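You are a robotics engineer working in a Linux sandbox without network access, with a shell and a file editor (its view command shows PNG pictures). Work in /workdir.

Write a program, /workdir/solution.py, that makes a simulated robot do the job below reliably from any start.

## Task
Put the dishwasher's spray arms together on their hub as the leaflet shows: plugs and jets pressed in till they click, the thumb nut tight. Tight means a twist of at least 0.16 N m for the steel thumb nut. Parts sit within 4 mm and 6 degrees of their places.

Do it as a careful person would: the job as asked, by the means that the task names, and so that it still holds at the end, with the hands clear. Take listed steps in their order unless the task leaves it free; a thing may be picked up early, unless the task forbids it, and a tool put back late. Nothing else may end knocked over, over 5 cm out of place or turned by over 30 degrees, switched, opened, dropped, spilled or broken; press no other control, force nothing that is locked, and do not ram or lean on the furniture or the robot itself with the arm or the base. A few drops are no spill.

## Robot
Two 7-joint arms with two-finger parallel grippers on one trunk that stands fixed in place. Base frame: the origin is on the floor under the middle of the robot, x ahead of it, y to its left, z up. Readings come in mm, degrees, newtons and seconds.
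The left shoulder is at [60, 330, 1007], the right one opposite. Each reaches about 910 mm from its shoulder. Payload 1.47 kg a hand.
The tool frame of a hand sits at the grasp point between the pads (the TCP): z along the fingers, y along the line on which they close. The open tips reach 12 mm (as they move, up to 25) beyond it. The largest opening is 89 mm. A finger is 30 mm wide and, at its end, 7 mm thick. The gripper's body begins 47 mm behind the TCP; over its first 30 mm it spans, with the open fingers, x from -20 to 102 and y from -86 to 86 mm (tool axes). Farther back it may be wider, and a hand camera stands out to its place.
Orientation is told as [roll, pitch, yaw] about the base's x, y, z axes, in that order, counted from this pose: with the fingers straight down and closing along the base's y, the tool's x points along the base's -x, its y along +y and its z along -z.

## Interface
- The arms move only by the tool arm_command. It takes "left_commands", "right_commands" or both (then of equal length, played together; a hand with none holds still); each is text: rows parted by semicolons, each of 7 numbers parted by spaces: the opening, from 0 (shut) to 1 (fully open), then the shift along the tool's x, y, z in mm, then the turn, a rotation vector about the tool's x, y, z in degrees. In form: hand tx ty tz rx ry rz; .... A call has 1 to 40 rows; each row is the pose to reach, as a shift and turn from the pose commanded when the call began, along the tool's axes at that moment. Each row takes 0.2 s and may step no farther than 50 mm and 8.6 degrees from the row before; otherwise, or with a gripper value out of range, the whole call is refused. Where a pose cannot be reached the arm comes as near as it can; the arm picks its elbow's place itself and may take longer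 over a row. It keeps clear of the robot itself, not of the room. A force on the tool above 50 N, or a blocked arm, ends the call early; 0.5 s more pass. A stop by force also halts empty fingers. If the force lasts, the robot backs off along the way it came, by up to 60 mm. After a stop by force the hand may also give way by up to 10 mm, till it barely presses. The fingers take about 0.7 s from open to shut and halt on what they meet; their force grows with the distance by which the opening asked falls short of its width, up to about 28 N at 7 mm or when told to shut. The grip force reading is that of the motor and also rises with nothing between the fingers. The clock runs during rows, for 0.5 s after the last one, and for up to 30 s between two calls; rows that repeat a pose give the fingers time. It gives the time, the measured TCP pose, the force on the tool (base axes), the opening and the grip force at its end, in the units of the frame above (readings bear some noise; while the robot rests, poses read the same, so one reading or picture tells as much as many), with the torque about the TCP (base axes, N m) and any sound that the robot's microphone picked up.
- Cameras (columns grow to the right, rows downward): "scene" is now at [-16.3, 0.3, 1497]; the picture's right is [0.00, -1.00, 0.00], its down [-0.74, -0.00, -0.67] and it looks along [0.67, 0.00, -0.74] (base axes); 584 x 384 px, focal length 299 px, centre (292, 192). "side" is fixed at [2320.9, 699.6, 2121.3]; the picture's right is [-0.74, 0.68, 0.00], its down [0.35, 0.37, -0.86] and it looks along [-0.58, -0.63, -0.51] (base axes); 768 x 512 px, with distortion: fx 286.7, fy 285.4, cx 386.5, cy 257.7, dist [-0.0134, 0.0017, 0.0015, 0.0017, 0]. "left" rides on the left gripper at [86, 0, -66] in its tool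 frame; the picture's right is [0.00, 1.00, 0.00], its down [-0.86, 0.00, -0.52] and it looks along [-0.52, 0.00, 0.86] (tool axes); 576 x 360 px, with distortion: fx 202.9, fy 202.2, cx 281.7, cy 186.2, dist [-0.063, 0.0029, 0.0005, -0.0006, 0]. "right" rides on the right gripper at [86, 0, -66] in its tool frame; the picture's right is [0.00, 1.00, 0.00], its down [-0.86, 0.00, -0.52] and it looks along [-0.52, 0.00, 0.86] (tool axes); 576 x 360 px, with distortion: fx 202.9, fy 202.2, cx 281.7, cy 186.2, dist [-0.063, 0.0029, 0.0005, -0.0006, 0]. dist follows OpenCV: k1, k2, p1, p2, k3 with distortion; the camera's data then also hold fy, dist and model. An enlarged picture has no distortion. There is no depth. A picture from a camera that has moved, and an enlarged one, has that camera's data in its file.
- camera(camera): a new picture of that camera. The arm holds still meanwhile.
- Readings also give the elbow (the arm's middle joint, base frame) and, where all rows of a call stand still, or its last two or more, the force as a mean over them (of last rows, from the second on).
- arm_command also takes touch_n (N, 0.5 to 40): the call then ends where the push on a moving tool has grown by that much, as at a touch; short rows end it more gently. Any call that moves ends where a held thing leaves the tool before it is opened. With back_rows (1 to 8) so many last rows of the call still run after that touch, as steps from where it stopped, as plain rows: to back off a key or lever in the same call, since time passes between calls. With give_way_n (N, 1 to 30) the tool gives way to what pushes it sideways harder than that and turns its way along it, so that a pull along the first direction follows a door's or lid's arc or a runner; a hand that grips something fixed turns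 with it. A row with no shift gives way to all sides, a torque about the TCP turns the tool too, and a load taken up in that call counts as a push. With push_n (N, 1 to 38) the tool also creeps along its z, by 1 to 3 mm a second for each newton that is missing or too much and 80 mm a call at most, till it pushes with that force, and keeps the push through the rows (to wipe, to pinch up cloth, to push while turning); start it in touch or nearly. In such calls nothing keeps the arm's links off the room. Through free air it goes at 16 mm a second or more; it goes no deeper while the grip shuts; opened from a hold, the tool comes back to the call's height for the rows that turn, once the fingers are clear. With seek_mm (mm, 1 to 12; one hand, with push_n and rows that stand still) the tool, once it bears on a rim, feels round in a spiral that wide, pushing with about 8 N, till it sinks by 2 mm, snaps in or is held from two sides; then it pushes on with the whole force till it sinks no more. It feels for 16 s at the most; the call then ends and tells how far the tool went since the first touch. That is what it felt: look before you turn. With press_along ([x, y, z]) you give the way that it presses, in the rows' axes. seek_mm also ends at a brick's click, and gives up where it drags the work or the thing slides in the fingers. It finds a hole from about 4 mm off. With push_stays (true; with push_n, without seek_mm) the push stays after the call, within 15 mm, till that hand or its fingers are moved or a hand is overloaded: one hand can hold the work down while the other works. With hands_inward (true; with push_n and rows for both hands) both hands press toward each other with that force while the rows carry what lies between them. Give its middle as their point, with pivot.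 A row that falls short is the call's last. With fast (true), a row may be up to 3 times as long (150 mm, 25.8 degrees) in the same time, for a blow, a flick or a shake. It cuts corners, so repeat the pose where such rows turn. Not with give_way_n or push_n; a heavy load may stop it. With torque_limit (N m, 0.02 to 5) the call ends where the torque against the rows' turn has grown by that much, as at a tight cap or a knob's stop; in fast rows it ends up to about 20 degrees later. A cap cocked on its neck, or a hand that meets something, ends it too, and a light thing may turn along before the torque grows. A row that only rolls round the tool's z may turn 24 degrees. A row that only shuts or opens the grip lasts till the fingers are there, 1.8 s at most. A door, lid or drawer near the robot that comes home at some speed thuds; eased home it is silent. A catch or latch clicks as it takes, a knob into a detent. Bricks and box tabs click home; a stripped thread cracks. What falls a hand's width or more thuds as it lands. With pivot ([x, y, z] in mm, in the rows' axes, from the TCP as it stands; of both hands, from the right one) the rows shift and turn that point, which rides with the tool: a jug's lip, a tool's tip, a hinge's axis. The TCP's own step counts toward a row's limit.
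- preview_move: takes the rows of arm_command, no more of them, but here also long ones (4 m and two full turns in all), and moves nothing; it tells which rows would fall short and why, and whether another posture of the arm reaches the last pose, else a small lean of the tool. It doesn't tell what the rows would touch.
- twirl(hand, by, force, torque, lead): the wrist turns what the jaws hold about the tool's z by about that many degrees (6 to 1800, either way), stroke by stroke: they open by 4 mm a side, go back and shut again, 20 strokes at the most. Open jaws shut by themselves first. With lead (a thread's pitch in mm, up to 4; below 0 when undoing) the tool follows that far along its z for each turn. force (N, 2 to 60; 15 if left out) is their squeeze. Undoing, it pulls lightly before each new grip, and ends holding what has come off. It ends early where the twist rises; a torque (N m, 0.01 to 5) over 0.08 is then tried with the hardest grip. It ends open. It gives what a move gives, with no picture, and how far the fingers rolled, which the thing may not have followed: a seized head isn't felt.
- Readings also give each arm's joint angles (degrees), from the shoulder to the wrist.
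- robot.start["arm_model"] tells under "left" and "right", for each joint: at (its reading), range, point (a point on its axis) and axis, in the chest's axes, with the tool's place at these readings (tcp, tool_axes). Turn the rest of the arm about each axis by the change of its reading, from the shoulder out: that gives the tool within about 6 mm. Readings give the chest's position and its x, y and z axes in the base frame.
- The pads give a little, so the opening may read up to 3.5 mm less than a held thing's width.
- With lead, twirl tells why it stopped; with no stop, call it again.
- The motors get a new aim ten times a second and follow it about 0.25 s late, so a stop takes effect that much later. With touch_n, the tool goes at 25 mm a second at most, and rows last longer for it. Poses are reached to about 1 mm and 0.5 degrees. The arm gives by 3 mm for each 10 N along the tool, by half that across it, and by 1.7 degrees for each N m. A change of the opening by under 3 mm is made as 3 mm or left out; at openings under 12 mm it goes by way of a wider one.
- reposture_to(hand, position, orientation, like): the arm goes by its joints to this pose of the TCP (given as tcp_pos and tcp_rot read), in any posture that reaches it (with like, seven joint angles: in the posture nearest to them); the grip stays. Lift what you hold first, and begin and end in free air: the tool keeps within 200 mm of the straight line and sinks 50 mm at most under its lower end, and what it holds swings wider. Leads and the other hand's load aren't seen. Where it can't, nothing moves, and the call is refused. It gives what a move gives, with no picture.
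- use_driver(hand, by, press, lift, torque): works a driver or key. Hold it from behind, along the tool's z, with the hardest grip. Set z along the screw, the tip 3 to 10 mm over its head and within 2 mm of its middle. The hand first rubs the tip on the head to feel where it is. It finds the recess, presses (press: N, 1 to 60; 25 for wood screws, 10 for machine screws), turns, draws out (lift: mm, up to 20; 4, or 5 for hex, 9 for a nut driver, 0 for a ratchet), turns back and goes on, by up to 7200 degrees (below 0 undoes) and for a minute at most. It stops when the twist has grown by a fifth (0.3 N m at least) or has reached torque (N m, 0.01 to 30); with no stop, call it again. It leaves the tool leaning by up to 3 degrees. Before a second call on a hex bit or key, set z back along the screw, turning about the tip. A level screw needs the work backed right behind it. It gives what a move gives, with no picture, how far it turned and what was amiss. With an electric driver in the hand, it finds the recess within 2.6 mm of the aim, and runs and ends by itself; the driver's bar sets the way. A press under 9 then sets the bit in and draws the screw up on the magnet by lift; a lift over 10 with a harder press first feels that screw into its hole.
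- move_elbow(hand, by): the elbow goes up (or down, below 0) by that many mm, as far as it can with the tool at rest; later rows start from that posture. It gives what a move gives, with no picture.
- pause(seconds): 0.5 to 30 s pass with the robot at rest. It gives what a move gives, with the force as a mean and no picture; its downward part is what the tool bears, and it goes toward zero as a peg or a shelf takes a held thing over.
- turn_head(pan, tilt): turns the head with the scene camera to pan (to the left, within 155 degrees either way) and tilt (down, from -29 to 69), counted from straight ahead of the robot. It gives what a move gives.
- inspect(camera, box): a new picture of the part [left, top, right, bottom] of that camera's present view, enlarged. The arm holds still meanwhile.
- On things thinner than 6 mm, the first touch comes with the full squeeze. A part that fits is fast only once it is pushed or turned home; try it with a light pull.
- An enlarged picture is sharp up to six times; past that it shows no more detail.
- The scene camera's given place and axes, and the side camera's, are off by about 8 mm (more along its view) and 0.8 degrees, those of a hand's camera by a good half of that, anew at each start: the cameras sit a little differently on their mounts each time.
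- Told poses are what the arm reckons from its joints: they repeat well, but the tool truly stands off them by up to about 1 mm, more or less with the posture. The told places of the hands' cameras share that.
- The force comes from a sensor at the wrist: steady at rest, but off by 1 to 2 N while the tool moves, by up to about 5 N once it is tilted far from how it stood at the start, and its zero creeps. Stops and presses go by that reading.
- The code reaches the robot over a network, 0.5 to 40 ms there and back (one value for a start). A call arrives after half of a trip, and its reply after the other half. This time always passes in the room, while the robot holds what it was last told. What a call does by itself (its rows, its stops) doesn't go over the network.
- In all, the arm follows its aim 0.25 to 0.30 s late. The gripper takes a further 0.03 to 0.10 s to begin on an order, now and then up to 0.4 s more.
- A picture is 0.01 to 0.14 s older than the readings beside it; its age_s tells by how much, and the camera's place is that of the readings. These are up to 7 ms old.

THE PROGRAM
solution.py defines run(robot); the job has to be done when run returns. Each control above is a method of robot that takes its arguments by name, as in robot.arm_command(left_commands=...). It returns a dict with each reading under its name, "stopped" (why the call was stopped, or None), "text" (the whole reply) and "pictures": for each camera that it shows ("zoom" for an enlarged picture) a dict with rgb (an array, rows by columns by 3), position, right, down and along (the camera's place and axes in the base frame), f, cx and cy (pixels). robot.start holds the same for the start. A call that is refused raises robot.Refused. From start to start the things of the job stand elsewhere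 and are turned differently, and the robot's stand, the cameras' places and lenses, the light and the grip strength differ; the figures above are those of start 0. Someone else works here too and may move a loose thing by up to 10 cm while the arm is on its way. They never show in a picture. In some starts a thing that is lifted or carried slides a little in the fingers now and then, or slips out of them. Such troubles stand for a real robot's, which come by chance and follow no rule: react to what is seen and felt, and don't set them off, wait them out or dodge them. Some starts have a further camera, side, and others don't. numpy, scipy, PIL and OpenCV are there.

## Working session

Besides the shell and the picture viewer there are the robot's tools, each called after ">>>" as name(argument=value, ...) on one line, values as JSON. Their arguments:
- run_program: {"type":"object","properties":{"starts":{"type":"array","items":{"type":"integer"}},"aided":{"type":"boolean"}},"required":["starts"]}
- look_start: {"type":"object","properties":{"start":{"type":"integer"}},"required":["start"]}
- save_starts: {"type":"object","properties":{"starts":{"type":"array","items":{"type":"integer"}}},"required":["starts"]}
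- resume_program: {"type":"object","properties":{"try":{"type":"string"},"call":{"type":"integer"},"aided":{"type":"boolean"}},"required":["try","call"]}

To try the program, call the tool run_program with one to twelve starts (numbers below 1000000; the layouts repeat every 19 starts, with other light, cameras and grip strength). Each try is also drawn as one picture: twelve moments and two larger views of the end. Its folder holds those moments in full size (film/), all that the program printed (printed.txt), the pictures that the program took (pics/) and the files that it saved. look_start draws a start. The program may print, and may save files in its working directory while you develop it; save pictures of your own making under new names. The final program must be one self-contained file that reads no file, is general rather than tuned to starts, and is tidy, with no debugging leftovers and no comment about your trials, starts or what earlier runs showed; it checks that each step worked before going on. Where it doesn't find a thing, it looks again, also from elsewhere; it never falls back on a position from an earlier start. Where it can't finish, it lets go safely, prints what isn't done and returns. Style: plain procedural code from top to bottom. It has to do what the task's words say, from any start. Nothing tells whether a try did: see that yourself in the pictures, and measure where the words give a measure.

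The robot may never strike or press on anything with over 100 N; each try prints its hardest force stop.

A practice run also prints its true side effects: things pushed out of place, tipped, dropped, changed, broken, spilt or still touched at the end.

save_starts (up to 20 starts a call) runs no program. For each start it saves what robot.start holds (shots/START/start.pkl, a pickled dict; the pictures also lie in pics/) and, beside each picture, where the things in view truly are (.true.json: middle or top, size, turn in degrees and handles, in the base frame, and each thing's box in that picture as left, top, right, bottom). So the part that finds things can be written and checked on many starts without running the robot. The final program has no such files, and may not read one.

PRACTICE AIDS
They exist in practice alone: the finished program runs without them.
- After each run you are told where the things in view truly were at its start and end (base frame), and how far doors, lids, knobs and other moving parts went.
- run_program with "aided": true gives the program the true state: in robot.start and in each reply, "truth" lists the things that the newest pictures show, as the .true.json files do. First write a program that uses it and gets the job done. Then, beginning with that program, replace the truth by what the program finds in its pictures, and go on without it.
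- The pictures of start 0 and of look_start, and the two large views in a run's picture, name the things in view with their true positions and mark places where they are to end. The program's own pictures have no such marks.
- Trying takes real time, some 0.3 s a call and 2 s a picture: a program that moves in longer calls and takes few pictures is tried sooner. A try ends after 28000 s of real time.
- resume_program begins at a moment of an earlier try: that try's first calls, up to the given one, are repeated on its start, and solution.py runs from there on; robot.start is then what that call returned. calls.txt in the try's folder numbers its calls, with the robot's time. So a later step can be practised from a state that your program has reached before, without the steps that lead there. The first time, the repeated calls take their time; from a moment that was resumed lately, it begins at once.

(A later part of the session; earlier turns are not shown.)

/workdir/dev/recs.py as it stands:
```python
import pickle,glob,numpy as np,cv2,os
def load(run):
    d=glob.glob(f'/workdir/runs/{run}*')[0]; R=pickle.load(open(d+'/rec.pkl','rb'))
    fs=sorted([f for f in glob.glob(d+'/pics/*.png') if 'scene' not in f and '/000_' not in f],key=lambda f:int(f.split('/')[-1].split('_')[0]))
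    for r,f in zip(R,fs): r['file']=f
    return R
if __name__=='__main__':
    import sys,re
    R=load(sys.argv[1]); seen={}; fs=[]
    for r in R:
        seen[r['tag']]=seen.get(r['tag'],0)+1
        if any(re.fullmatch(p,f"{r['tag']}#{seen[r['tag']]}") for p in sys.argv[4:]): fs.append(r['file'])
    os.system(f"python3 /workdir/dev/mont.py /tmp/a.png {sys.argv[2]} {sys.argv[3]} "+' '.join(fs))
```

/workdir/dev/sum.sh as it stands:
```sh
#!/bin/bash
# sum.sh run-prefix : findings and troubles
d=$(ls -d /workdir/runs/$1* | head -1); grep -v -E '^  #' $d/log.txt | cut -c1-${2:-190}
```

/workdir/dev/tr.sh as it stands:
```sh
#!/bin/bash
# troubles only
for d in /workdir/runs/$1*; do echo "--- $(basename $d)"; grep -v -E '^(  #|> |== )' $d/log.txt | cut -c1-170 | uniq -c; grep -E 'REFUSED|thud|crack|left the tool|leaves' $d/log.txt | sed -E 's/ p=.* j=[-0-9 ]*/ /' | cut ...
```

>>> run_program(starts=[101,102,103,104,105,106,107,108,109,110,111,112], aided=true)

```text
start 101: the program ran to its end; ended at 877 s after 631 calls; force stops 0; side effects: none; picture: runs/033_start101/film.png
truly, at the start (base frame, mm): spray arm hub middle [759.0, 129.0, 805.0], turned -87.0 degrees; bearing ring middle [553.0, -102.0, 750.0], turned -4.0 degrees; thick wash arm middle [603.0, 240.0, 763.0], turned -92.0 degrees; thin rinse arm middle [533.0, 243.0, 762.0], turned -92.0 degrees; end plug middle [615.0, -109.0, 761.0], turned -4.0 degrees; end plug middle [610.0, -178.0, 761.0], turned 176.0 degrees; blue rinse jet middle [677.0, -113.0, 758.0], turned -4.0 degrees; blue rinse jet middle [727.0, -187.0, 758.0], turned -4.0 degrees; yellow rinse jet middle [672.0, -183.0, 758.0], turned -4.0 degrees; yellow rinse jet middle [732.0, -117.0,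 758.0], turned -4.0 degrees; steel thumb nut middle [548.0, -176.0, 753.0], turned -4.0 degrees; spray arm tray middle [569.0, 242.0, 747.0], turned -92.0 degrees; jet tray middle [645.0, -146.0, 747.0], turned -94.0 degrees
truly, at the end (base frame, mm): spray arm hub middle [732.0, 88.0, 805.0], turned -91.0 degrees; bearing ring middle [732.0, 88.0, 781.0], turned -2.0 degrees; thick wash arm middle [733.0, 88.0, 806.0], turned -92.0 degrees; thin rinse arm middle [733.0, 88.0, 843.0], turned -91.0 degrees; end plug middle [739.0, 297.0, 806.0], turned 178.0 degrees; end plug middle [727.0, -121.0, 806.0], turned -2.0 degrees; blue rinse jet middle [734.0, 258.0, 859.0], turned -11.0 degrees; blue rinse jet middle [731.0, -82.0, 859.0], turned -32.0 degrees; yellow rinse jet middle [733.0, 168.0, 859.0], turned -13.0 degrees; yellow rinse jet middle [732.0, 8.0, 859.0], turned -31.0 degrees; steel thumb nut middle [732.0, 88.0, 871.0], turned -32.0 degrees; spray arm tray middle [569.0, 242.0, 747.0], turned -92.0 degrees; jet tray middle [645.0, -146.0, 747.0], turned -94.0 degrees

start 102: the program ran to its end; ended at 936 s after 719 calls; force stops 0; side effects: none; picture: runs/033_start102/film.png
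truly, at the start (base frame, mm): spray arm hub middle [758.0, 145.0, 805.0], turned -91.0 degrees; bearing ring middle [595.0, -177.0, 750.0], turned -3.0 degrees; thick wash arm middle [606.0, 164.0, 763.0], turned -89.0 degrees; thin rinse arm middle [536.0, 162.0, 762.0], turned -89.0 degrees; end plug middle [657.0, -183.0, 761.0], turned -3.0 degrees; end plug middle [652.0, -252.0, 761.0], turned 177.0 degrees; blue rinse jet middle [719.0, -186.0, 758.0], turned -3.0 degrees; blue rinse jet middle [770.0, -259.0, 758.0], turned -3.0 degrees; yellow rinse jet middle [715.0, -256.0, 758.0], turned -3.0 degrees; yellow rinse jet middle [774.0, -190.0, 758.0], turned -3.0 degrees; steel thumb nut middle [590.0, -251.0, 753.0], turned -3.0 degrees; jet tray middle [687.0, -220.0, 747.0], turned -93.0 degrees; spray arm tray middle [572.0, 163.0, 747.0], turned -89.0 degrees
truly, at the end (base frame, mm): spray arm hub middle [743.0, 91.0, 805.0], turned -92.0 degrees; bearing ring middle [743.0, 91.0, 781.0], turned 9.0 degrees; thick wash arm middle [743.0, 90.0, 806.0], turned -88.0 degrees; thin rinse arm middle [743.0, 90.0, 843.0], turned -87.0 degrees; end plug middle [737.0, 299.0, 806.0], turned -178.0 degrees; end plug middle [750.0, -118.0, 806.0], turned 2.0 degrees; blue rinse jet middle [734.0, 260.0, 859.0], turned 1.0 degrees; blue rinse jet middle [753.0, -79.0, 859.0], turned -21.0 degrees; yellow rinse jet middle [739.0, 170.0, 859.0], turned -2.0 degrees; yellow rinse jet middle [748.0, 11.0, 859.0], turned -19.0 degrees; steel thumb nut middle [743.0, 91.0, 871.0], turned -23.0 degrees; spray arm tray middle [572.0, 163.0, 747.0], turned -89.0 degrees; jet tray middle [687.0, -220.0, 747.0], turned -93.0 degrees

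start 103: the program ran to its end; ended at 871 s after 655 calls; force stops 0; side effects: none; picture: runs/033_start103/film.png
truly, at the start (base frame, mm): spray arm hub middle [768.0, 130.0, 805.0], turned -92.0 degrees; bearing ring middle [535.0, -179.0, 750.0], turned 13.0 degrees; thick wash arm middle [607.0, 185.0, 763.0], turned -86.0 degrees; thin rinse arm middle [537.0, 181.0, 762.0], turned -86.0 degrees; end plug middle [596.0, -168.0, 761.0], turned 13.0 degrees; end plug middle [611.0, -235.0, 761.0], turned -167.0 degrees; blue rinse jet middle [657.0, -153.0, 758.0], turned 13.0 degrees; blue rinse jet middle [726.0, -210.0, 758.0], turned 13.0 degrees; yellow rinse jet middle [673.0, -222.0, 758.0], turned 13.0 degrees; yellow rinse jet middle [711.0, -141.0, 758.0], turned 13.0 degrees; steel thumb nut middle [551.0, -251.0, 753.0], turned 13.0 degrees; spray arm tray middle [573.0, 183.0, 747.0], turned -86.0 degrees; jet tray middle [636.0, -194.0, 747.0], turned -77.0 degrees
truly, at the end (base frame, mm): spray arm hub middle [746.0, 85.0, 805.0], turned -94.0 degrees; bearing ring middle [746.0, 85.0, 781.0], turned 16.0 degrees; thick wash arm middle [747.0, 85.0, 806.0], turned -86.0 degrees; thin rinse arm middle [747.0, 85.0, 843.0], turned -87.0 degrees; end plug middle [732.0, 293.0, 806.0], turned -176.0 degrees; end plug middle [762.0, -123.0, 806.0], turned 4.0 degrees; blue rinse jet middle [738.0, 255.0, 859.0], turned 13.0 degrees; blue rinse jet middle [756.0, -85.0, 859.0], turned -5.0 degrees; yellow rinse jet middle [743.0, 165.0, 859.0], turned 14.0 degrees; yellow rinse jet middle [751.0, 5.0, 859.0], turned -6.0 degrees; steel thumb nut middle [746.0, 85.0, 871.0], turned 6.0 degrees; spray arm tray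 middle [573.0, 183.0, 747.0], turned -86.0 degrees; jet tray middle [636.0, -194.0, 747.0], turned -77.0 degrees

start 104: the program ran to its end; ended at 840 s after 628 calls; force stops 0; side effects: none; picture: runs/033_start104/film.png
truly, at the start (base frame, mm): spray arm hub middle [776.0, 40.0, 805.0], turned -94.0 degrees; bearing ring middle [527.0, -292.0, 750.0], turned 10.0 degrees; thick wash arm middle [611.0, 80.0, 763.0], turned -86.0 degrees; thin rinse arm middle [541.0, 75.0, 762.0], turned -86.0 degrees; end plug middle [589.0, -284.0, 761.0], turned 9.0 degrees; end plug middle [600.0, -352.0, 761.0], turned -170.0 degrees; blue rinse jet middle [650.0, -273.0, 758.0], turned 10.0 degrees; blue rinse jet middle [716.0, -333.0, 758.0], turned 10.0 degrees; yellow rinse jet middle [662.0, -342.0, 758.0], turned 10.0 degrees; yellow rinse jet middle [705.0, -264.0, 758.0], turned 10.0 degrees; steel thumb nut middle [539.0, -365.0, 753.0], turned 10.0 degrees; spray arm tray middle [577.0, 78.0, 747.0], turned -86.0 degrees; jet tray middle [627.0, -313.0, 747.0], turned -80.0 degrees
truly, at the end (base frame, mm): spray arm hub middle [754.0, 85.0, 805.0], turned -100.0 degrees; bearing ring middle [754.0, 85.0, 781.0], turned 36.0 degrees; thick wash arm middle [755.0, 85.0, 806.0], turned -85.0 degrees; thin rinse arm middle [755.0, 84.0, 843.0], turned -86.0 degrees; end plug middle [737.0, 293.0, 806.0], turned -175.0 degrees; end plug middle [772.0, -123.0, 806.0], turned 5.0 degrees; blue rinse jet middle [742.0, 254.0, 859.0], turned 24.0 degrees; blue rinse jet middle [767.0, -85.0, 859.0], turned 3.0 degrees; yellow rinse jet middle [761.0, 5.0, 859.0], turned 12.0 degrees; yellow rinse jet middle [748.0, 164.0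, 859.0], turned 15.0 degrees; steel thumb nut middle [754.0, 85.0, 871.0], turned 2.0 degrees; jet tray middle [627.0, -313.0, 747.0], turned -80.0 degrees; spray arm tray middle [577.0, 78.0, 747.0], turned -86.0 degrees

start 105: the program ran to its end; ended at 837 s after 616 calls; force stops 0; side effects: none; picture: runs/033_start105/film.png
truly, at the start (base frame, mm): spray arm hub middle [774.0, 89.0, 805.0], turned -83.0 degrees; bearing ring middle [554.0, -294.0, 750.0], turned 24.0 degrees; thick wash arm middle [607.0, 103.0, 763.0], turned -90.0 degrees; thin rinse arm middle [537.0, 104.0, 762.0], turned -90.0 degrees; end plug middle [611.0, -271.0, 761.0], turned 24.0 degrees; end plug middle [640.0, -334.0, 761.0], turned -156.0 degrees; blue rinse jet middle [669.0, -244.0, 758.0], turned 24.0 degrees; blue rinse jet middle [748.0, -285.0, 758.0], turned 24.0 degrees; yellow rinse jet middle [697.0, -308.0, 758.0], turned 24.0 degrees; yellow rinse jet middle [719.0, -222.0, 758.0], turned 24.0 degrees; steel thumb nut middle [584.0, -362.0, 753.0], turned 24.0 degrees; spray arm tray middle [573.0, 104.0, 747.0], turned -90.0 degrees; jet tray middle [656.0, -289.0, 747.0], turned -66.0 degrees
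truly, at the end (base frame, mm): spray arm hub middle [748.0, 92.0, 805.0], turned -82.0 degrees; bearing ring middle [749.0, 91.0, 781.0], turned 49.0 degrees; thick wash arm middle [749.0, 92.0, 806.0], turned -90.0 degrees; thin rinse arm middle [749.0, 91.0, 843.0], turned -91.0 degrees; end plug middle [748.0, 300.0, 806.0], turned -180.0 degrees; end plug middle [750.0, -117.0, 806.0], turned 0.0 degrees; blue rinse jet middle [752.0, 261.0, 859.0], turned 27.0 degrees; blue rinse jet middle [745.0, -79.0, 859.0], turned 4.0 degrees; yellow rinse jet middle [747.0, 11.0, 859.0], turned 14.0 degrees; yellow rinse jet middle [750.0, 171.0, 859.0], turned 21.0 degrees; steel thumb nut middle [748.0, 92.0, 871.0], turned 22.0 degrees; jet tray middle [656.0, -288.0, 747.0], turned -66.0 degrees; spray arm tray middle [573.0, 104.0, 747.0], turned -90.0 degrees

start 106: the program ran to its end; ended at 895 s after 693 calls; force stops 0; side effects: none; picture: runs/033_start106/film.png
truly, at the start (base frame, mm): spray arm hub middle [773.0, 129.0, 805.0], turned -94.0 degrees; bearing ring middle [577.0, -181.0, 750.0], turned -10.0 degrees; thick wash arm middle [605.0, 157.0, 763.0], turned -90.0 degrees; thin rinse arm middle [535.0, 158.0, 762.0], turned -90.0 degrees; end plug middle [638.0, -194.0, 761.0], turned -11.0 degrees; end plug middle [626.0, -262.0, 761.0], turned 170.0 degrees; blue rinse jet middle [700.0, -205.0, 758.0], turned -10.0 degrees; blue rinse jet middle [741.0, -284.0, 758.0], turned -10.0 degrees; yellow rinse jet middle [687.0, -274.0, 758.0], turned -10.0 degrees; yellow rinse jet middle [754.0, -215.0, 758.0], turned -10.0 degrees; steel thumb nut middle [564.0, -254.0, 753.0], turned -10.0 degrees; spray arm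 tray middle [571.0, 158.0, 747.0], turned -90.0 degrees; jet tray middle [664.0, -234.0, 747.0], turned -100.0 degrees
truly, at the end (base frame, mm): spray arm hub middle [742.0, 89.0, 805.0], turned -94.0 degrees; bearing ring middle [742.0, 88.0, 781.0], turned 2.0 degrees; thick wash arm middle [743.0, 89.0, 806.0], turned -90.0 degrees; thin rinse arm middle [742.0, 88.0, 843.0], turned -90.0 degrees; end plug middle [741.0, 297.0, 806.0], turned -180.0 degrees; end plug middle [744.0, -120.0, 806.0], turned 0.0 degrees; blue rinse jet middle [741.0, -82.0, 859.0], turned -34.0 degrees; blue rinse jet middle [743.0, 258.0, 859.0], turned -1.0 degrees; yellow rinse jet middle [742.0, 8.0, 859.0], turned -22.0 degrees; yellow rinse jet middle [742.0, 168.0, 859.0], turned -12.0 degrees; steel thumb nut middle [742.0, 89.0, 871.0], turned -24.0 degrees; jet tray middle [664.0, -234.0, 747.0], turned -100.0 degrees; spray arm tray middle [572.0, 158.0, 747.0], turned -90.0 degrees

start 107: the program ran to its end; ended at 844 s after 636 calls; force stops 0; side effects: none; picture: runs/033_start107/film.png
truly, at the start (base frame, mm): spray arm hub middle [771.0, 193.0, 805.0], turned -99.0 degrees; bearing ring middle [567.0, -200.0, 750.0], turned 16.0 degrees; thick wash arm middle [602.0, 224.0, 763.0], turned -93.0 degrees; thin rinse arm middle [532.0, 228.0, 762.0], turned -93.0 degrees; end plug middle [627.0, -186.0, 761.0], turned 16.0 degrees; end plug middle [646.0, -252.0, 761.0], turned -164.0 degrees; blue rinse jet middle [688.0, -168.0, 758.0], turned 16.0 degrees; blue rinse jet middle [760.0, -221.0, 758.0], turned 16.0 degrees; yellow rinse jet middle [707.0, -236.0, 758.0], turned 16.0 degrees; yellow rinse jet middle [741.0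, -153.0, 758.0], turned 16.0 degrees; steel thumb nut middle [587.0, -272.0, 753.0], turned 16.0 degrees; spray arm tray middle [568.0, 226.0, 747.0], turned -93.0 degrees
truly, at the end (base frame, mm): spray arm hub middle [738.0, 89.0, 805.0], turned -100.0 degrees; bearing ring middle [738.0, 88.0, 781.0], turned 30.0 degrees; thick wash arm middle [738.0, 89.0, 806.0], turned -92.0 degrees; thin rinse arm middle [738.0, 88.0, 843.0], turned -92.0 degrees; end plug middle [745.0, 298.0, 806.0], turned 178.0 degrees; end plug middle [732.0, -120.0, 806.0], turned -2.0 degrees; blue rinse jet middle [744.0, 258.0, 859.0], turned 14.0 degrees; blue rinse jet middle [732.0, -81.0, 859.0], turned -7.0 degrees; yellow rinse jet middle [741.0, 168.0, 859.0], turned 13.0 degrees; yellow rinse jet middle [735.0, 9.0, 859.0], turned -6.0 degrees; steel thumb nut middle [738.0, 89.0, 871.0], turned 0.0 degrees; spray arm tray middle [568.0, 226.0, 747.0], turned -93.0 degrees; jet tray middle [668.0, -210.0, 747.0], turned -74.0 degrees

start 108: the program ran to its end; ended at 825 s after 638 calls; force stops 0; side effects: none; picture: runs/033_start108/film.png
truly, at the start (base frame, mm): spray arm hub middle [765.0, 189.0, 805.0], turned -93.0 degrees; bearing ring middle [597.0, -190.0, 750.0], turned -6.0 degrees; thick wash arm middle [599.0, 200.0, 763.0], turned -88.0 degrees; thin rinse arm middle [529.0, 197.0, 762.0], turned -88.0 degrees; end plug middle [658.0, -199.0, 761.0], turned -6.0 degrees; end plug middle [651.0, -267.0, 761.0], turned 174.0 degrees; blue rinse jet middle [721.0, -205.0, 758.0], turned -6.0 degrees; blue rinse jet middle [768.0, -280.0, 758.0], turned -6.0 degrees; yellow rinse jet middle [714.0, -274.0, 758.0],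 turned -6.0 degrees; yellow rinse jet middle [776.0, -211.0, 758.0], turned -6.0 degrees; steel thumb nut middle [589.0, -263.0, 753.0], turned -6.0 degrees; jet tray middle [687.0, -237.0, 747.0], turned -96.0 degrees
truly, at the end (base frame, mm): spray arm hub middle [735.0, 89.0, 805.0], turned -87.0 degrees; bearing ring middle [734.0, 89.0, 781.0], turned 12.0 degrees; thick wash arm middle [735.0, 89.0, 806.0], turned -88.0 degrees; thin rinse arm middle [735.0, 88.0, 843.0], turned -87.0 degrees; end plug middle [726.0, 297.0, 806.0], turned -178.0 degrees; end plug middle [744.0, -120.0, 806.0], turned 2.0 degrees; blue rinse jet middle [727.0, 258.0, 859.0], turned 2.0 degrees; blue rinse jet middle [743.0, -81.0, 859.0], turned -22.0 degrees; yellow rinse jet middle [731.0, 168.0, 859.0], turned -5.0 degrees; yellow rinse jet middle [739.0, 9.0, 859.0], turned -20.0 degrees; steel thumb nut middle [735.0, 89.0, 871.0], turned -27.0 degrees; spray arm tray middle [565.0, 198.0, 747.0], turned -88.0 degrees; jet tray middle [688.0, -237.0, 747.0], turned -96.0 degrees

start 109: the program ran to its end; ended at 814 s after 604 calls; force stops 0; side effects: none; picture: runs/033_start109/film.png
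truly, at the start (base frame, mm): spray arm hub middle [755.0, 61.0, 805.0], turned -92.0 degrees; bearing ring middle [541.0, -209.0, 750.0], turned 6.0 degrees; thick wash arm middle [595.0, 142.0, 763.0], turned -91.0 degrees; thin rinse arm middle [525.0, 144.0, 762.0], turned -91.0 degrees; end plug middle [603.0, -205.0, 761.0], turned 6.0 degrees; end plug middle [610.0, -274.0, 761.0], turned -174.0 degrees; blue rinse jet middle [666.0, -199.0, 758.0], turned 6.0 degrees; blue rinse jet middle [728.0, -263.0, 758.0], turned 6.0 degrees; yellow rinse jet middle [673.0, -268.0, 758.0], turned 6.0 degrees; yellow rinse jet middle [721.0, -193.0, 758.0], turned 6.0 degrees; steel thumb nut middle [549.0, -283.0, 753.0], turned 6.0 degrees; spray arm tray middle [561.0, 143.0, 747.0], turned -91.0 degrees; jet tray middle [640.0, -236.0, 747.0], turned -84.0 degrees
truly, at the end (base frame, mm): spray arm hub middle [755.0, 61.0, 805.0], turned -92.0 degrees; bearing ring middle [755.0, 60.0, 781.0], turned 16.0 degrees; thick wash arm middle [756.0, 61.0, 806.0], turned -90.0 degrees; thin rinse arm middle [755.0, 60.0, 843.0], turned -91.0 degrees; end plug middle [757.0, 269.0, 806.0], turned 180.0 degrees; end plug middle [755.0, -148.0, 806.0], turned 0.0 degrees; blue rinse jet middle [758.0, 230.0, 859.0], turned 7.0 degrees; blue rinse jet middle [752.0, -110.0, 859.0], turned -2.0 degrees; yellow rinse jet middle [754.0, -20.0, 859.0], turned -6.0 degrees; yellow rinse jet middle [757.0, 140.0, 859.0], turned 0.0 degrees; steel thumb nut middle [755.0, 61.0, 871.0], turned -11.0 degrees; jet tray middle [640.0, -236.0, 747.0], turned -84.0 degrees; spray arm tray middle [561.0, 143.0, 747.0], turned -91.0 degrees

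start 110: the program ran to its end; ended at 903 s after 677 calls; force stops 0; side effects: none; picture: runs/033_start110/film.png
truly, at the start (base frame, mm): spray arm hub middle [764.0, 112.0, 805.0], turned -95.0 degrees; bearing ring middle [596.0, -144.0, 750.0], turned 1.0 degrees; thick wash arm middle [602.0, 234.0, 763.0], turned -87.0 degrees; thin rinse arm middle [532.0, 231.0, 762.0], turned -87.0 degrees; end plug middle [658.0, -146.0, 761.0], turned 0.0 degrees; end plug middle [659.0, -215.0, 761.0], turned -179.0 degrees; blue rinse jet middle [721.0, -145.0, 758.0], turned 1.0 degrees; blue rinse jet middle [777.0, -214.0, 758.0], turned 1.0 degrees; yellow rinse jet middle [722.0, -215.0, 758.0], turned 1.0 degrees; yellow rinse jet middle [776.0, -144.0, 758.0], turned 1.0 degrees; steel thumb nut middle [597.0, -218.0, 753.0], turned 1.0 degrees; spray arm tray middle [568.0, 233.0, 747.0], turned -87.0 degrees; jet tray middle [692.0, -180.0, 747.0], turned -89.0 degrees
truly, at the end (base frame, mm): spray arm hub middle [752.0, 90.0, 805.0], turned -95.0 degrees; bearing ring middle [752.0, 91.0, 781.0], turned 11.0 degrees; thick wash arm middle [753.0, 90.0, 806.0], turned -87.0 degrees; thin rinse arm middle [753.0, 90.0, 843.0], turned -87.0 degrees; end plug middle [741.0, 299.0, 806.0], turned -177.0 degrees; end plug middle [765.0, -118.0, 806.0], turned 3.0 degrees; blue rinse jet middle [744.0, 260.0, 859.0], turned 0.0 degrees; blue rinse jet middle [761.0, -80.0, 859.0], turned -30.0 degrees; yellow rinse jet middle [749.0, 170.0, 859.0], turned -2.0 degrees; yellow rinse jet middle [757.0, 10.0, 859.0], turned -16.0 degrees; steel thumb nut middle [752.0, 90.0, 871.0], turned -28.0 degrees; spray arm tray middle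 [568.0, 233.0, 747.0], turned -87.0 degrees; jet tray middle [693.0, -181.0, 747.0], turned -89.0 degrees

start 111: the program ran to its end; ended at 873 s after 631 calls; force stops 0; side effects: none; picture: runs/033_start111/film.png
truly, at the start (base frame, mm): spray arm hub middle [765.0, 197.0, 805.0], turned -94.0 degrees; bearing ring middle [580.0, -202.0, 750.0], turned 0.0 degrees; thick wash arm middle [606.0, 161.0, 763.0], turned -90.0 degrees; thin rinse arm middle [536.0, 161.0, 762.0], turned -90.0 degrees; end plug middle [642.0, -204.0, 761.0], turned 0.0 degrees; end plug middle [642.0, -273.0, 761.0], turned -179.0 degrees; blue rinse jet middle [705.0, -203.0, 758.0], turned 0.0 degrees; blue rinse jet middle [760.0, -273.0, 758.0], turned 0.0 degrees; yellow rinse jet middle [705.0, -273.0, 758.0], turned 0.0 degrees; yellow rinse jet middle [760.0, -203.0, 758.0], turned 0.0 degrees; steel thumb nut middle [580.0, -276.0, 753.0], turned 0.0 degrees; spray arm tray middle [572.0, 161.0, 747.0], turned -90.0 degrees; jet tray middle [675.0, -238.0, 747.0], turned -90.0 degrees
truly, at the end (base frame, mm): spray arm hub middle [737.0, 89.0, 805.0], turned -91.0 degrees; bearing ring middle [737.0, 89.0, 781.0], turned 14.0 degrees; thick wash arm middle [737.0, 89.0, 806.0], turned -88.0 degrees; thin rinse arm middle [737.0, 89.0, 843.0], turned -88.0 degrees; end plug middle [731.0, 298.0, 806.0], turned -178.0 degrees; end plug middle [743.0, -120.0, 806.0], turned 2.0 degrees; blue rinse jet middle [731.0, 258.0, 859.0], turned 7.0 degrees; blue rinse jet middle [743.0, -81.0, 859.0], turned -15.0 degrees; yellow rinse jet middle [734.0, 168.0, 859.0], turned 5.0 degrees; yellow rinse jet middle [740.0, 9.0, 859.0], turned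 -13.0 degrees; steel thumb nut middle [737.0, 89.0, 871.0], turned -15.0 degrees; jet tray middle [675.0, -238.0, 747.0], turned -90.0 degrees; spray arm tray middle [572.0, 161.0, 747.0], turned -90.0 degrees

start 112: the program ran to its end; ended at 873 s after 658 calls; force stops 0; side effects: none; picture: runs/033_start112/film.png
truly, at the start (base frame, mm): spray arm hub middle [763.0, 179.0, 805.0], turned -94.0 degrees; bearing ring middle [551.0, -183.0, 750.0], turned 1.0 degrees; thick wash arm middle [601.0, 184.0, 763.0], turned -93.0 degrees; thin rinse arm middle [531.0, 187.0, 762.0], turned -93.0 degrees; end plug middle [613.0, -184.0, 761.0], turned 1.0 degrees; end plug middle [613.0, -253.0, 761.0], turned -179.0 degrees; blue rinse jet middle [676.0, -183.0, 758.0], turned 1.0 degrees; blue rinse jet middle [731.0, -253.0, 758.0], turned 1.0 degrees; yellow rinse jet middle [676.0, -253.0, 758.0], turned 1.0 degrees; yellow rinse jet middle [731.0, -183.0, 758.0], turned 1.0 degrees; steel thumb nut middle [551.0, -257.0, 753.0], turned 1.0 degrees; jet tray middle [646.0, -219.0, 747.0], turned -89.0 degrees; spray arm tray middle [567.0, 185.0, 747.0], turned -93.0 degrees
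truly, at the end (base frame, mm): spray arm hub middle [733.0, 84.0, 805.0], turned -90.0 degrees; bearing ring middle [733.0, 84.0, 781.0], turned 11.0 degrees; thick wash arm middle [733.0, 84.0, 806.0], turned -92.0 degrees; thin rinse arm middle [733.0, 83.0, 843.0], turned -93.0 degrees; end plug middle [740.0, 292.0, 806.0], turned 178.0 degrees; end plug middle [727.0, -125.0, 806.0], turned -2.0 degrees; blue rinse jet middle [741.0, 253.0, 859.0], turned -3.0 degrees; blue rinse jet middle [724.0, -86.0, 859.0], turned -23.0 degrees; yellow rinse jet middle [737.0, 163.0, 859.0], turned -3.0 degrees; yellow rinse jet middle [729.0, 3.0, 859.0], turned -22.0 degrees; steel thumb nut middle [733.0, 84.0, 871.0], turned -20.0 degrees; spray arm tray middle [567.0, 185.0, 747.0], turned -93.0 degrees; jet tray middle [646.0, -218.0, 747.0], turned -89.0 degrees
```

```bash
cd /workdir && dev/tr.sh 033
```

```text
--- 033_start101
      1 !! moved spray arm hub [759.0, 129.0, 805.0] [732.0, 88.0, 805.0] -91.0
== end # 631 cpu 19
--- 033_start102
      1 !! moved spray arm hub [758.0, 145.0, 805.0] [743.0, 91.0, 805.0] -92.0
      1 the plugs: the end of the thick arm is not where it was
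      5 the plugs: the plug did not go into the tube
== end # 719 cpu 22
--- 033_start103
      1 !! moved spray arm hub [768.0, 130.0, 805.0] [746.0, 85.0, 805.0] -94.0
      1 the thick arm: the thick arm slipped out of the fingers
  #133 t=151.8 l stopped in row 6 (left hand): the held thing left the tool; the commanded pose is now the measured one
== end # 655 cpu 20
--- 033_start104
      1 !! moved spray arm hub [776.0, 40.0, 805.0] [754.0, 85.0, 805.0] -100.0
== end # 628 cpu 18
--- 033_start105
      1 !! moved spray arm hub [774.0, 89.0, 805.0] [748.0, 92.0, 805.0] -82.0
== end # 616 cpu 19
--- 033_start106
      1 !! moved spray arm hub [773.0, 129.0, 805.0] [742.0, 89.0, 805.0] -94.0
      3 the plugs: the plug is not where it was
  #551 reposture_to REFUSED it found no way there; nothing moved
  #553 reposture_to REFUSED it found no way there; nothing moved
== end # 693 cpu 22
--- 033_start107
      1 !! moved spray arm hub [771.0, 193.0, 805.0] [738.0, 89.0, 805.0] -100.0
      1 the plugs: the plug did not go into the tube
  #494 reposture_to REFUSED it found no way there; nothing moved
  #496 reposture_to REFUSED it found no way there; nothing moved
== end # 636 cpu 19
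--- 033_start108
      1 !! moved spray arm hub [765.0, 189.0, 805.0] [734.0, 89.0, 805.0] -87.0
  #496 reposture_to REFUSED it found no way there; nothing moved
  #498 reposture_to REFUSED it found no way there; nothing moved
== end # 638 cpu 19
--- 033_start109
== end # 604 cpu 19
--- 033_start110
      1 !! moved spray arm hub [764.0, 112.0, 805.0] [752.0, 90.0, 805.0] -95.0
      5 the plugs: the plug did not go into the tube
== end # 677 cpu 20
--- 033_start111
      1 !! moved spray arm hub [765.0, 197.0, 805.0] [736.0, 89.0, 805.0] -91.0
  #478 reposture_to REFUSED it found no way there; nothing moved
  #480 reposture_to REFUSED it found no way there; nothing moved
== end # 631 cpu 19
--- 033_start112
      1 !! moved spray arm hub [763.0, 179.0, 805.0] [732.0, 84.0, 805.0] -90.0
      3 the plugs: the plug is not where it was
== end # 658 cpu 21
```

```bash
cd /workdir && dev/sum.sh 033_start110 | sed -n '/== the plugs/,/== the thin arm/p'
```

```text
== the plugs # 151 cpu 8
> 56 examine right plug 14 q=[0.32, 0.65, 0.32] [ 660.1 -215.3  758.9] z=[ 0. -1.  0.] yaw=-89.3 err=[ 1.1 -0.3 -2.1] tyaw=-179.0 tilt=90
> 57 examine right plug 14 q=[0.34, 0.67, 0.37] [ 659.8 -215.3  759.7] z=[ 0. -1.  0.] yaw=-89.8 err=[ 0.8 -0.3 -1.3] tyaw=-179.0 tilt=90
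> 58 examine right plug 6 q=[0.4, 0.71, 0.31] [ 659.7 -214.9  760.3] z=[ 0. -1.  0.] yaw=-89.8 err=[ 0.7  0.1 -0.7] tyaw=-179.0 tilt=90
> 59 see_held right q=[0.64] plug mid=[14.   0.8 13.7] pitch=-90.9 err=[ 1.1  0.  -0.6] tyaw=-179.0 tilt=90
> 60 see_end right 1 q=[0.2, 0.59] [859.  -84.1 804. ] open={1, -1} yaw=-58.3 err=[-0.6 -1.2 -2. ] tyaw=-58.0
> 61 see_held right q=[0.59] plug mid=[14.  -0.5 13.1] pitch=-90.9 err=[-0.4 -0.4  0.1] tyaw=30.0 tilt=89
the plugs: the plug did not go into the tube
> 62 see_end right 1 q=[0.26, 0.54] [858.7 -83.7 803.9] open={1, -1} yaw=-58.4 err=[ 2.1  1.  -2.1] tyaw=-59.0
> 63 see_held right q=[0.57] plug mid=[14.1 -0.5 13.4] pitch=-90.9 err=[ 0.1  0.4 -0.4] tyaw=30.0 tilt=89
the plugs: the plug did not go into the tube
> 64 see_end right 1 q=[0.26, 0.66] [858.5 -83.9 804. ] open={1, -1} yaw=-58.4 err=[ 1.9  0.8 -2. ] tyaw=-59.0
> 65 see_held right q=[0.57] plug mid=[14.1 -0.7 13.2] pitch=-90.9 err=[-0.5  0.   0.3] tyaw=30.0 tilt=89
the plugs: the plug did not go into the tube
> 66 see_end right 1 q=[0.29, 0.64] [859.1 -83.8 804.2] open={1, -1} yaw=-58.3 err=[-0.6 -1.  -1.8] tyaw=-58.0
> 67 see_held right q=[0.59] plug mid=[13.9 -0.7 13.1] pitch=-91.0 err=[-0.3 -0.3  0.2] tyaw=30.0 tilt=89
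> 69 examine right plug 14 q=[0.28, 0.67, 0.29] [ 659.8 -146.2  759.1] z=[-0.  1.  0.] yaw=90.6 err=[ 0.8 -0.2 -1.9] tyaw=1.0 tilt=90
> 70 examine right plug 14 q=[0.3, 0.72, 0.35] [ 659.  -146.4  759.8] z=[-0.  1.  0.] yaw=90.5 err=[ 0.  -0.4 -1.2] tyaw=1.0 tilt=90
> 71 examine right plug 6 q=[0.46, 0.75, 0.41] [ 659.5 -146.1  760.1] z=[-0.  1.  0.] yaw=90.7 err=[ 0.5 -0.1 -0.9] tyaw=1.0 tilt=90
> 72 see_held right q=[0.73] plug mid=[-13.5   1.   13.7] pitch=90.3 err=[ 0.7 -0.5 -1. ] tyaw=1.0 tilt=90
> 73 see_end right -1 q=[0.26, 0.59] [646.4 265.3 803.7] open={-1} yaw=-59.0 err=[-0.  -1.5 -2.3] tyaw=-59.0
> 74 see_held right q=[0.74] plug mid=[-13.7  -0.8  13.3] pitch=90.2 err=[-0.2  0.1 -0. ] tyaw=-148.0 tilt=90
the plugs: the plug did not go into the tube
> 75 see_end right -1 q=[0.18, 0.58] [646.8 263.9 803.9] open={-1} yaw=-58.9 err=[ 0.4 -1.8 -2.1] tyaw=-59.0
> 76 see_held right q=[0.74] plug mid=[-13.5  -0.6  13.3] pitch=90.4 err=[ 0.2  0.2 -0.6] tyaw=-148.0 tilt=90
the plugs: the plug did not go into the tube
> 77 see_end right -1 q=[0.26, 0.62] [646.5 263.9 803.8] open={-1} yaw=-58.8 err=[ 0.1 -1.9 -2.2] tyaw=-59.0
> 78 see_held right q=[0.74] plug mid=[-13.4  -0.8  13.4] pitch=90.5 err=[-0.4 -0.2 -0.6] tyaw=-148.0 tilt=90
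> 79 see_end right 1 q=[0.68] [860.9 -85.  804.4] open=set() yaw=-58.0 err=[-0.8 -1.1 -1.6] tyaw=-58.0
> 80 see_end left -1 q=[0.67] [644.5 264.2 806.2] open=set() yaw=-58.4 err=[0.1 0.3 0.2] tyaw=-58.0
== the thin arm # 322 cpu 11
```

```bash
cd /workdir && dev/sum.sh 033_start102 | sed -n '/== the plugs/,/== the thin arm/p'
```

```text
== the plugs # 149 cpu 8
> 56 examine right plug 14 q=[0.34, 0.7, 0.31] [ 652.4 -251.7  758.8] z=[-0.1 -1.   0. ] yaw=-93.1 err=[-0.6  0.3 -2.2] tyaw=177.0 tilt=90
> 57 examine right plug 14 q=[0.36, 0.73, 0.28] [ 652.5 -251.9  759. ] z=[-0.1 -1.   0. ] yaw=-93.5 err=[-0.5  0.1 -2. ] tyaw=177.0 tilt=90
> 58 examine right plug 6 q=[0.4, 0.72, 0.32] [ 652.5 -251.9  759.5] z=[-0.1 -1.   0. ] yaw=-93.6 err=[-0.5  0.1 -1.5] tyaw=177.0 tilt=90
> 59 see_held right q=[0.64] plug mid=[13.4 -0.3 13.7] pitch=-90.5 err=[-0.1  0.2 -2. ] tyaw=177.0 tilt=90
> 60 see_end q=[0.36, 0.37] FAILED
the plugs: the end of the thick arm is not where it was
> 63 see_hub left 10 q=[0.62, 0.63] True [741.8  89.3 739.7] err=[-1.2 -1.7 -0.8] tyaw=-92.0 tilt=0
> 63 place_for_hub  q=[] [744.  90.   0.]
> 65 see_hub left q=[0.58, 0.57] True [742.6  89.5 741.5] err=[-0.4 -1.5  1. ] tyaw=-92.0 tilt=0
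> 66 see_arms left q=[0.54] {'ring': -58.4, 'thick arm': -58.9} true [-58.0, -89.0]
> 67 see_end right 1 q=[0.38, 0.5] [860.2 -76.6 803.8] open={1, -1} yaw=-54.7 err=[ 9.6  6.2 -2.2] tyaw=-58.0
> 68 see_held right q=[0.56] plug mid=[14.1 -1.  13. ] pitch=-90.7 err=[-0.6  0.5 -1.2] tyaw=33.0 tilt=89
the plugs: the plug did not go into the tube
> 69 see_end right 1 q=[0.32, 0.5] [858.3 -77.  804. ] open={1, -1} yaw=-55.2 err=[ 7.7  5.8 -2. ] tyaw=-58.0
> 70 see_held right q=[0.57] plug mid=[14.1 -1.  12.6] pitch=-90.9 err=[-0.3  1.  -1.3] tyaw=32.0 tilt=89
the plugs: the plug did not go into the tube
> 71 see_end right 1 q=[0.21, 0.58] [858.1 -77.2 803.9] open={1, -1} yaw=-55.3 err=[ 7.5  5.6 -2.1] tyaw=-58.0
> 72 see_held right q=[0.54] plug mid=[13.9 -1.1 12.6] pitch=-90.6 err=[ 0.2  0.8 -1.4] tyaw=32.0 tilt=89
the plugs: the plug did not go into the tube
> 73 see_end right 1 q=[0.22, 0.51] [857.9 -77.3 804.1] open={1, -1} yaw=-55.3 err=[10.4  7.4 -1.9] tyaw=-59.0
> 74 see_held right q=[0.58] plug mid=[14.  -1.1 12.8] pitch=-91.0 err=[-0.7  1.  -0.9] tyaw=32.0 tilt=89
the plugs: the plug did not go into the tube
> 75 see_end right 1 q=[0.22, 0.54] [857.6 -78.1 803.8] open={1, -1} yaw=-55.5 err=[10.   6.6 -2.2] tyaw=-59.0
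> 76 see_held right q=[0.48] plug mid=[16.1 -1.2 15.4] pitch=-90.0 err=[-2.7  2.1 -0.1] tyaw=24.0 tilt=86
the plugs: the plug did not go into the tube
> 77 see_end right 1 q=[0.36, 0.66] [847.3 -84.5 804. ] open={1, -1} yaw=-59.0 err=[-0.3  0.2 -2. ] tyaw=-59.0
> 78 see_held right q=[0.64] plug mid=[14.3 -1.3 16.2] pitch=-88.7 err=[-0.8  1.1 -1.4] tyaw=22.0 tilt=87
> 80 examine right plug 14 q=[0.34, 0.67, 0.34] [ 656.3 -183.1  758.6] z=[0.1 1.  0. ] yaw=86.7 err=[-0.7 -0.1 -2.4] tyaw=-3.0 tilt=90
> 81 examine right plug 14 q=[0.36, 0.75, 0.36] [ 656.1 -183.3  759.3] z=[0.1 1.  0. ] yaw=86.6 err=[-0.9 -0.3 -1.7] tyaw=-3.0 tilt=90
> 82 examine right plug 6 q=[0.37, 0.78, 0.39] [ 656.3 -182.9  759.3] z=[0.1 1.  0. ] yaw=86.6 err=[-0.7  0.1 -1.7] tyaw=-3.0 tilt=90
> 83 see_held right q=[0.78] plug mid=[-13.4   0.   14.2] pitch=90.5 err=[ 0.3 -0.1 -1.1] tyaw=-4.0 tilt=90
> 84 see_end right -1 q=[0.23, 0.6] [635.8 265.8 803.9] open={-1} yaw=-58.8 err=[-0.6 -0.9 -2.1] tyaw=-59.0
> 85 see_held right q=[0.76] plug mid=[-13.3  -1.4  12.5] pitch=90.5 err=[-0.6  0.4 -1.1] tyaw=-147.0 tilt=89
> 86 see_end right 1 q=[0.59] [849.1 -86.6 803.8] open=set() yaw=-58.8 err=[ 0.5 -0.9 -2.2] tyaw=-59.0
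> 87 see_end left -1 q=[0.69] [635.9 265.  806. ] open=set() yaw=-58.7 err=[-1.5 -0.8  0. ] tyaw=-59.0
== the thin arm # 339 cpu 13
```

```bash
cd /workdir && cat dev/off.py; python3 dev/off.py 3 033_start102:60,67,69,75,77,84 033_start110:60,73,75
```

```text
import glob,sys,numpy as np,cv2
sys.path.insert(0,'/workdir/dev')
from recs import load
np.set_printoptions(suppress=True,precision=2,linewidth=200)
for f in sorted(glob.glob('/workdir/src/*.py')): exec(open(f).read())
def V(r):
    pic=dict(r['cam'],rgb=cv2.imread(r['file'])[:,:,::-1].copy()); h=r['h']; st=r['state']
    v=make_view(pic,st['correction'][h]); p,R=r['pose']
    if not r['into']:
        block_hand(v,p,R,r['w']); held=st['held'][h]
        for foot,axis,length,radius in (placed(SHAPES[held['name']],p+R@held['p'],R@held['R']) if held else []):
            pts=outline([(foot-1.5*axis,axis,length+3,radius+1.5)],v['eye'],(),4)[0]
            block_out(v,pts[(pts-v['eye'])@v['axes'][2]>10])
    return v
def draw(v,items,text='',gain=1.0):
    im=np.ascontiguousarray(np.clip(v['rgb'][:,:,::-1]*gain,0,255).astype(np.uint8))
    for k,(shape,p,R,*scr) in enumerate(items):
        pts,_=outline(placed(shape,p,R),v['eye'],scr[0] if scr else (),8*pixel_size(v,p))
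        for u in project(v,pts): cv2.circle(im,(int(u[0]),int(u[1])),1,[(0,0,255),(0,255,255),(255,0,255)][k%3],-1)
    cv2.putText(im,text,(5,im.shape[0]//14),0,im.shape[0]/520,(0,255,255),2); return im
def sheet(ims,cols=3,W=500,out='/tmp/m.png'):
    H=W*360//576; ims=[cv2.resize(i,(W,H),interpolation=cv2.INTER_AREA) for i in ims]
    while len(ims)%cols: ims.append(ims[0]*0)
    cv2.imwrite(out,np.vstack([np.hstack(ims[i:i+cols]) for i in range(0,len(ims),cols)]))
def TR(r,key): return [t for t in r['truth'] if key in t['name']]
def shown(r,i,gain=1.0):
    f=r['fits']; b=[max(f,key=lambda x:x['q'])] if f else []
    return draw(V(r),[(x['shape'],x['p'],x['R'],x['screens']) for x in b],f"{i} {r['tag']} {r['h'][0]} "+' '.join(f"{x['q']:.2f}" for x in f),gain)
if __name__=='__main__':
    ims=[]
    for a in sys.argv[2:]:
        run,idx=a.split(':'); R=load(run)
        ims+=[shown(R[int(i)],i) for i in idx.split(',')]
    c=int(sys.argv[1]); sheet(ims,c,min(1500//c,700))
```

View /tmp/m.png

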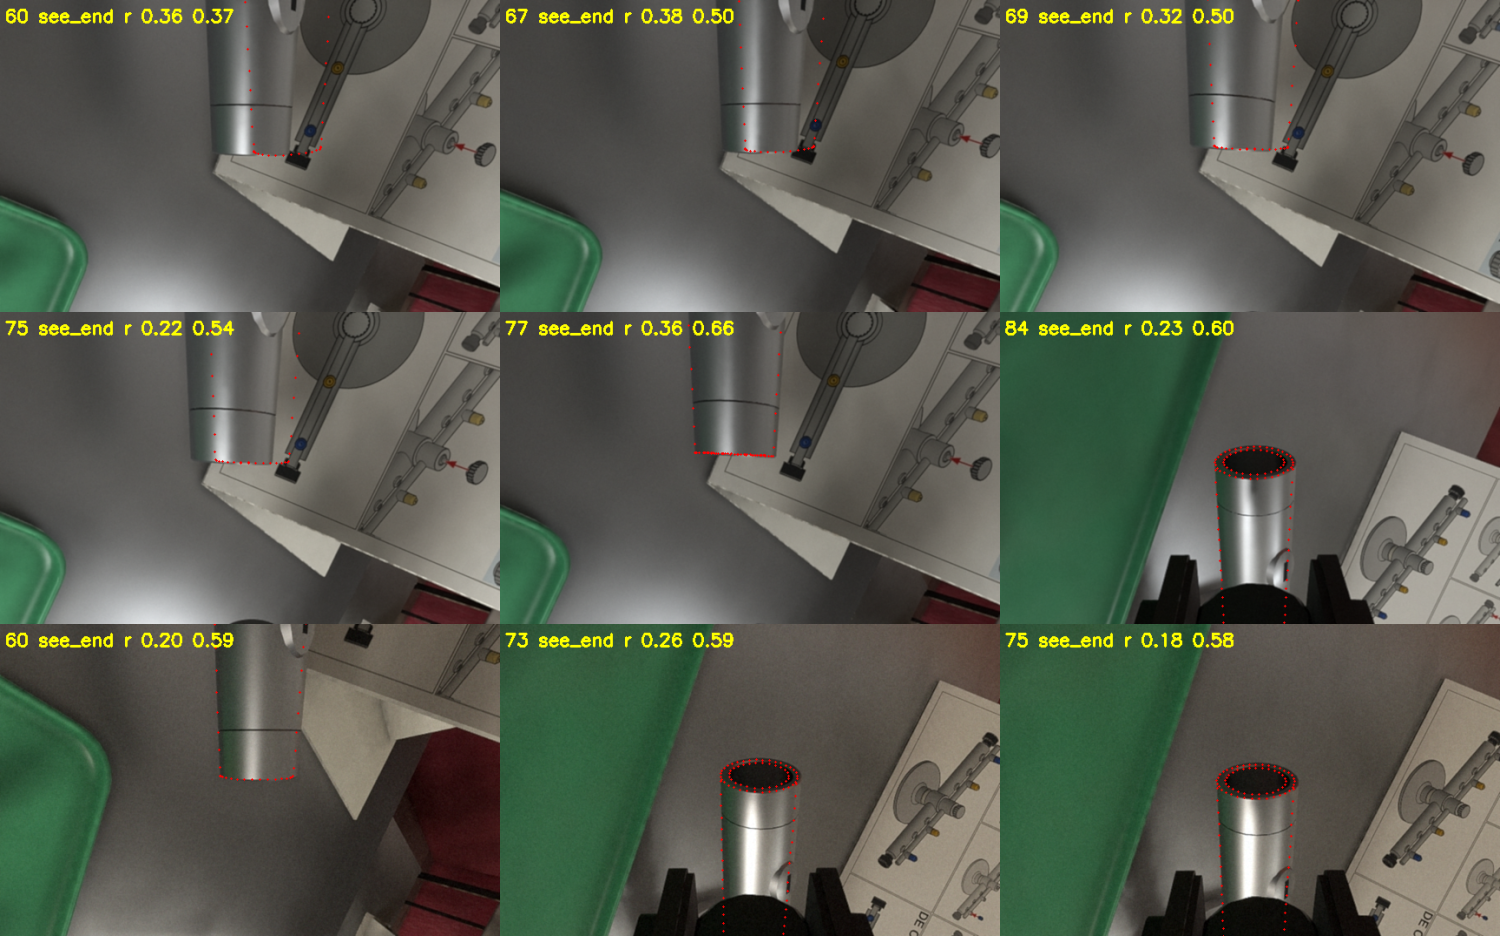

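```bash
cd /workdir && for d in runs/029* runs/033*; do echo "$(basename $d) $(grep -E 'calibrate' $d/log.txt | grep -oE 'table=[0-9.]+' | tr '\n' ' ') | $(grep -E 'see_end right' $d/log.txt | grep -oE ' [0-9.]+ ?\] open' | tr -d ']open\n') | held $(grep -A1 -E 'see_end right' <(dev/sum.sh $(basename $d)) | grep see_held | grep -oE 'err=\[[^]]*\]' | tr '\n' ' ')"; done
```

```text
029_start11 table=737.9 table=740.1  |  803.7  803.7  803.7  | held err=[ 0.6  0.7 -2.7] err=[ 0.8 -0.4 -2.3] 
029_start12 table=738.0 table=739.6  |  803.6  804.   804.   | held err=[-0.6 -0.  -2.3] err=[ 0.1  0.  -2.4] 
029_start13 table=737.3 table=740.2  |  803.1  803.1  803.2  | held err=[-0.4  0.7 -3.1] err=[ 1.   0.5 -2.8] 
029_start5 table=737.5 table=739.8  |  803.2  803.6  803.2  | held err=[ 1.   0.8 -1.9] err=[ 1.1 -0.  -2.2] 
029_start7 table=737.8 table=739.9  |  803.4  803.9  803.9  | held err=[ 0.7 -0.7 -2.4] err=[ 0.2  0.3 -1.9] 
029_start8 table=737.9 table=740.4  |  803.8  803.8  803.9  | held err=[ 0.5 -0.1 -2.7] err=[ 0.7 -0.6 -3. ] 
033_start101 table=737.5 table=741.6  |  803.4  803.6  803.1  | held err=[-1.   1.  -2.4] err=[-0.1  0.4 -2.3] 
033_start102 table=737.9 table=740.0  |  803.8  804.   803.9  804.1  803.8  804.   803.9  803.8  | held err=[-0.6  0.5 -1.2] err=[-0.3  1.  -1.3] err=[ 0.2  0.8 -1.4] err=[-0.7  1.  -0.9] err=[-2.7  2.1 -0.1] err=[-0.8  1.1 -1.4] err=[-0.6  0.4 -1.1] 
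033_start103 table=737.5 table=740.3  |  803.7  803.4  803.7  | held err=[-0.3 -0.7 -2.1] err=[-0.6 -0.1 -3. ] 
033_start104 table=738.0 table=740.3  |  803.8  804.   804.1  | held err=[-0.1  0.2 -1.9] err=[ 0.5 -0.5 -1.9] 
033_start105 table=738.6 table=740.0  |  804.8  804.6  804.4  | held err=[ 1.   1.3 -1.8] err=[ 0.9  0.8 -0.8] 
033_start106 table=738.1 table=740.0  |  803.8  804.   804.4  | held err=[-0.4 -0.5 -1.2] err=[-0.  -0.  -1.3] 
033_start107 table=737.5 table=739.5  |  803.7  803.2  803.1  803.5  | held err=[-0.3  0.9 -1.5] err=[-0.1  0.2 -1.9] err=[-0.4  0.9 -1.6] 
033_start108 table=737.7 table=739.5  |  803.4  803.7  803.7  | held err=[ 1.4 -0.1 -2.3] err=[ 1.1 -0.8 -2. ] 
033_start109 table=737.7 table=740.2  |  803.4  803.5  803.3  | held err=[-0.1  1.2 -2.9] err=[ 0.2  0.6 -2.7] 
033_start110 table=738.0 table=740.3  |  804.   803.9  804.   804.2  803.7  803.9  803.8  804.4  | held err=[-0.4 -0.4  0.1] err=[ 0.1  0.4 -0.4] err=[-0.5  0.   0.3] err=[-0.3 -0.3  0.2] err=[-0.2  0.1 -0. ] err=[ 0.2  0.2 -0.6] err=[-0.4 -0.2 -0.6] 
033_start111 table=737.8 table=739.9  |  803.7  803.8  803.7  | held err=[-0.2  0.6 -2.1] err=[-0.  -0.4 -2.2] 
033_start112 table=738.0 table=739.8  |  803.8  804.1  804.   | held err=[ 0.3  0.9 -1.1] err=[ 0.6  0.7 -1.3] 
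```

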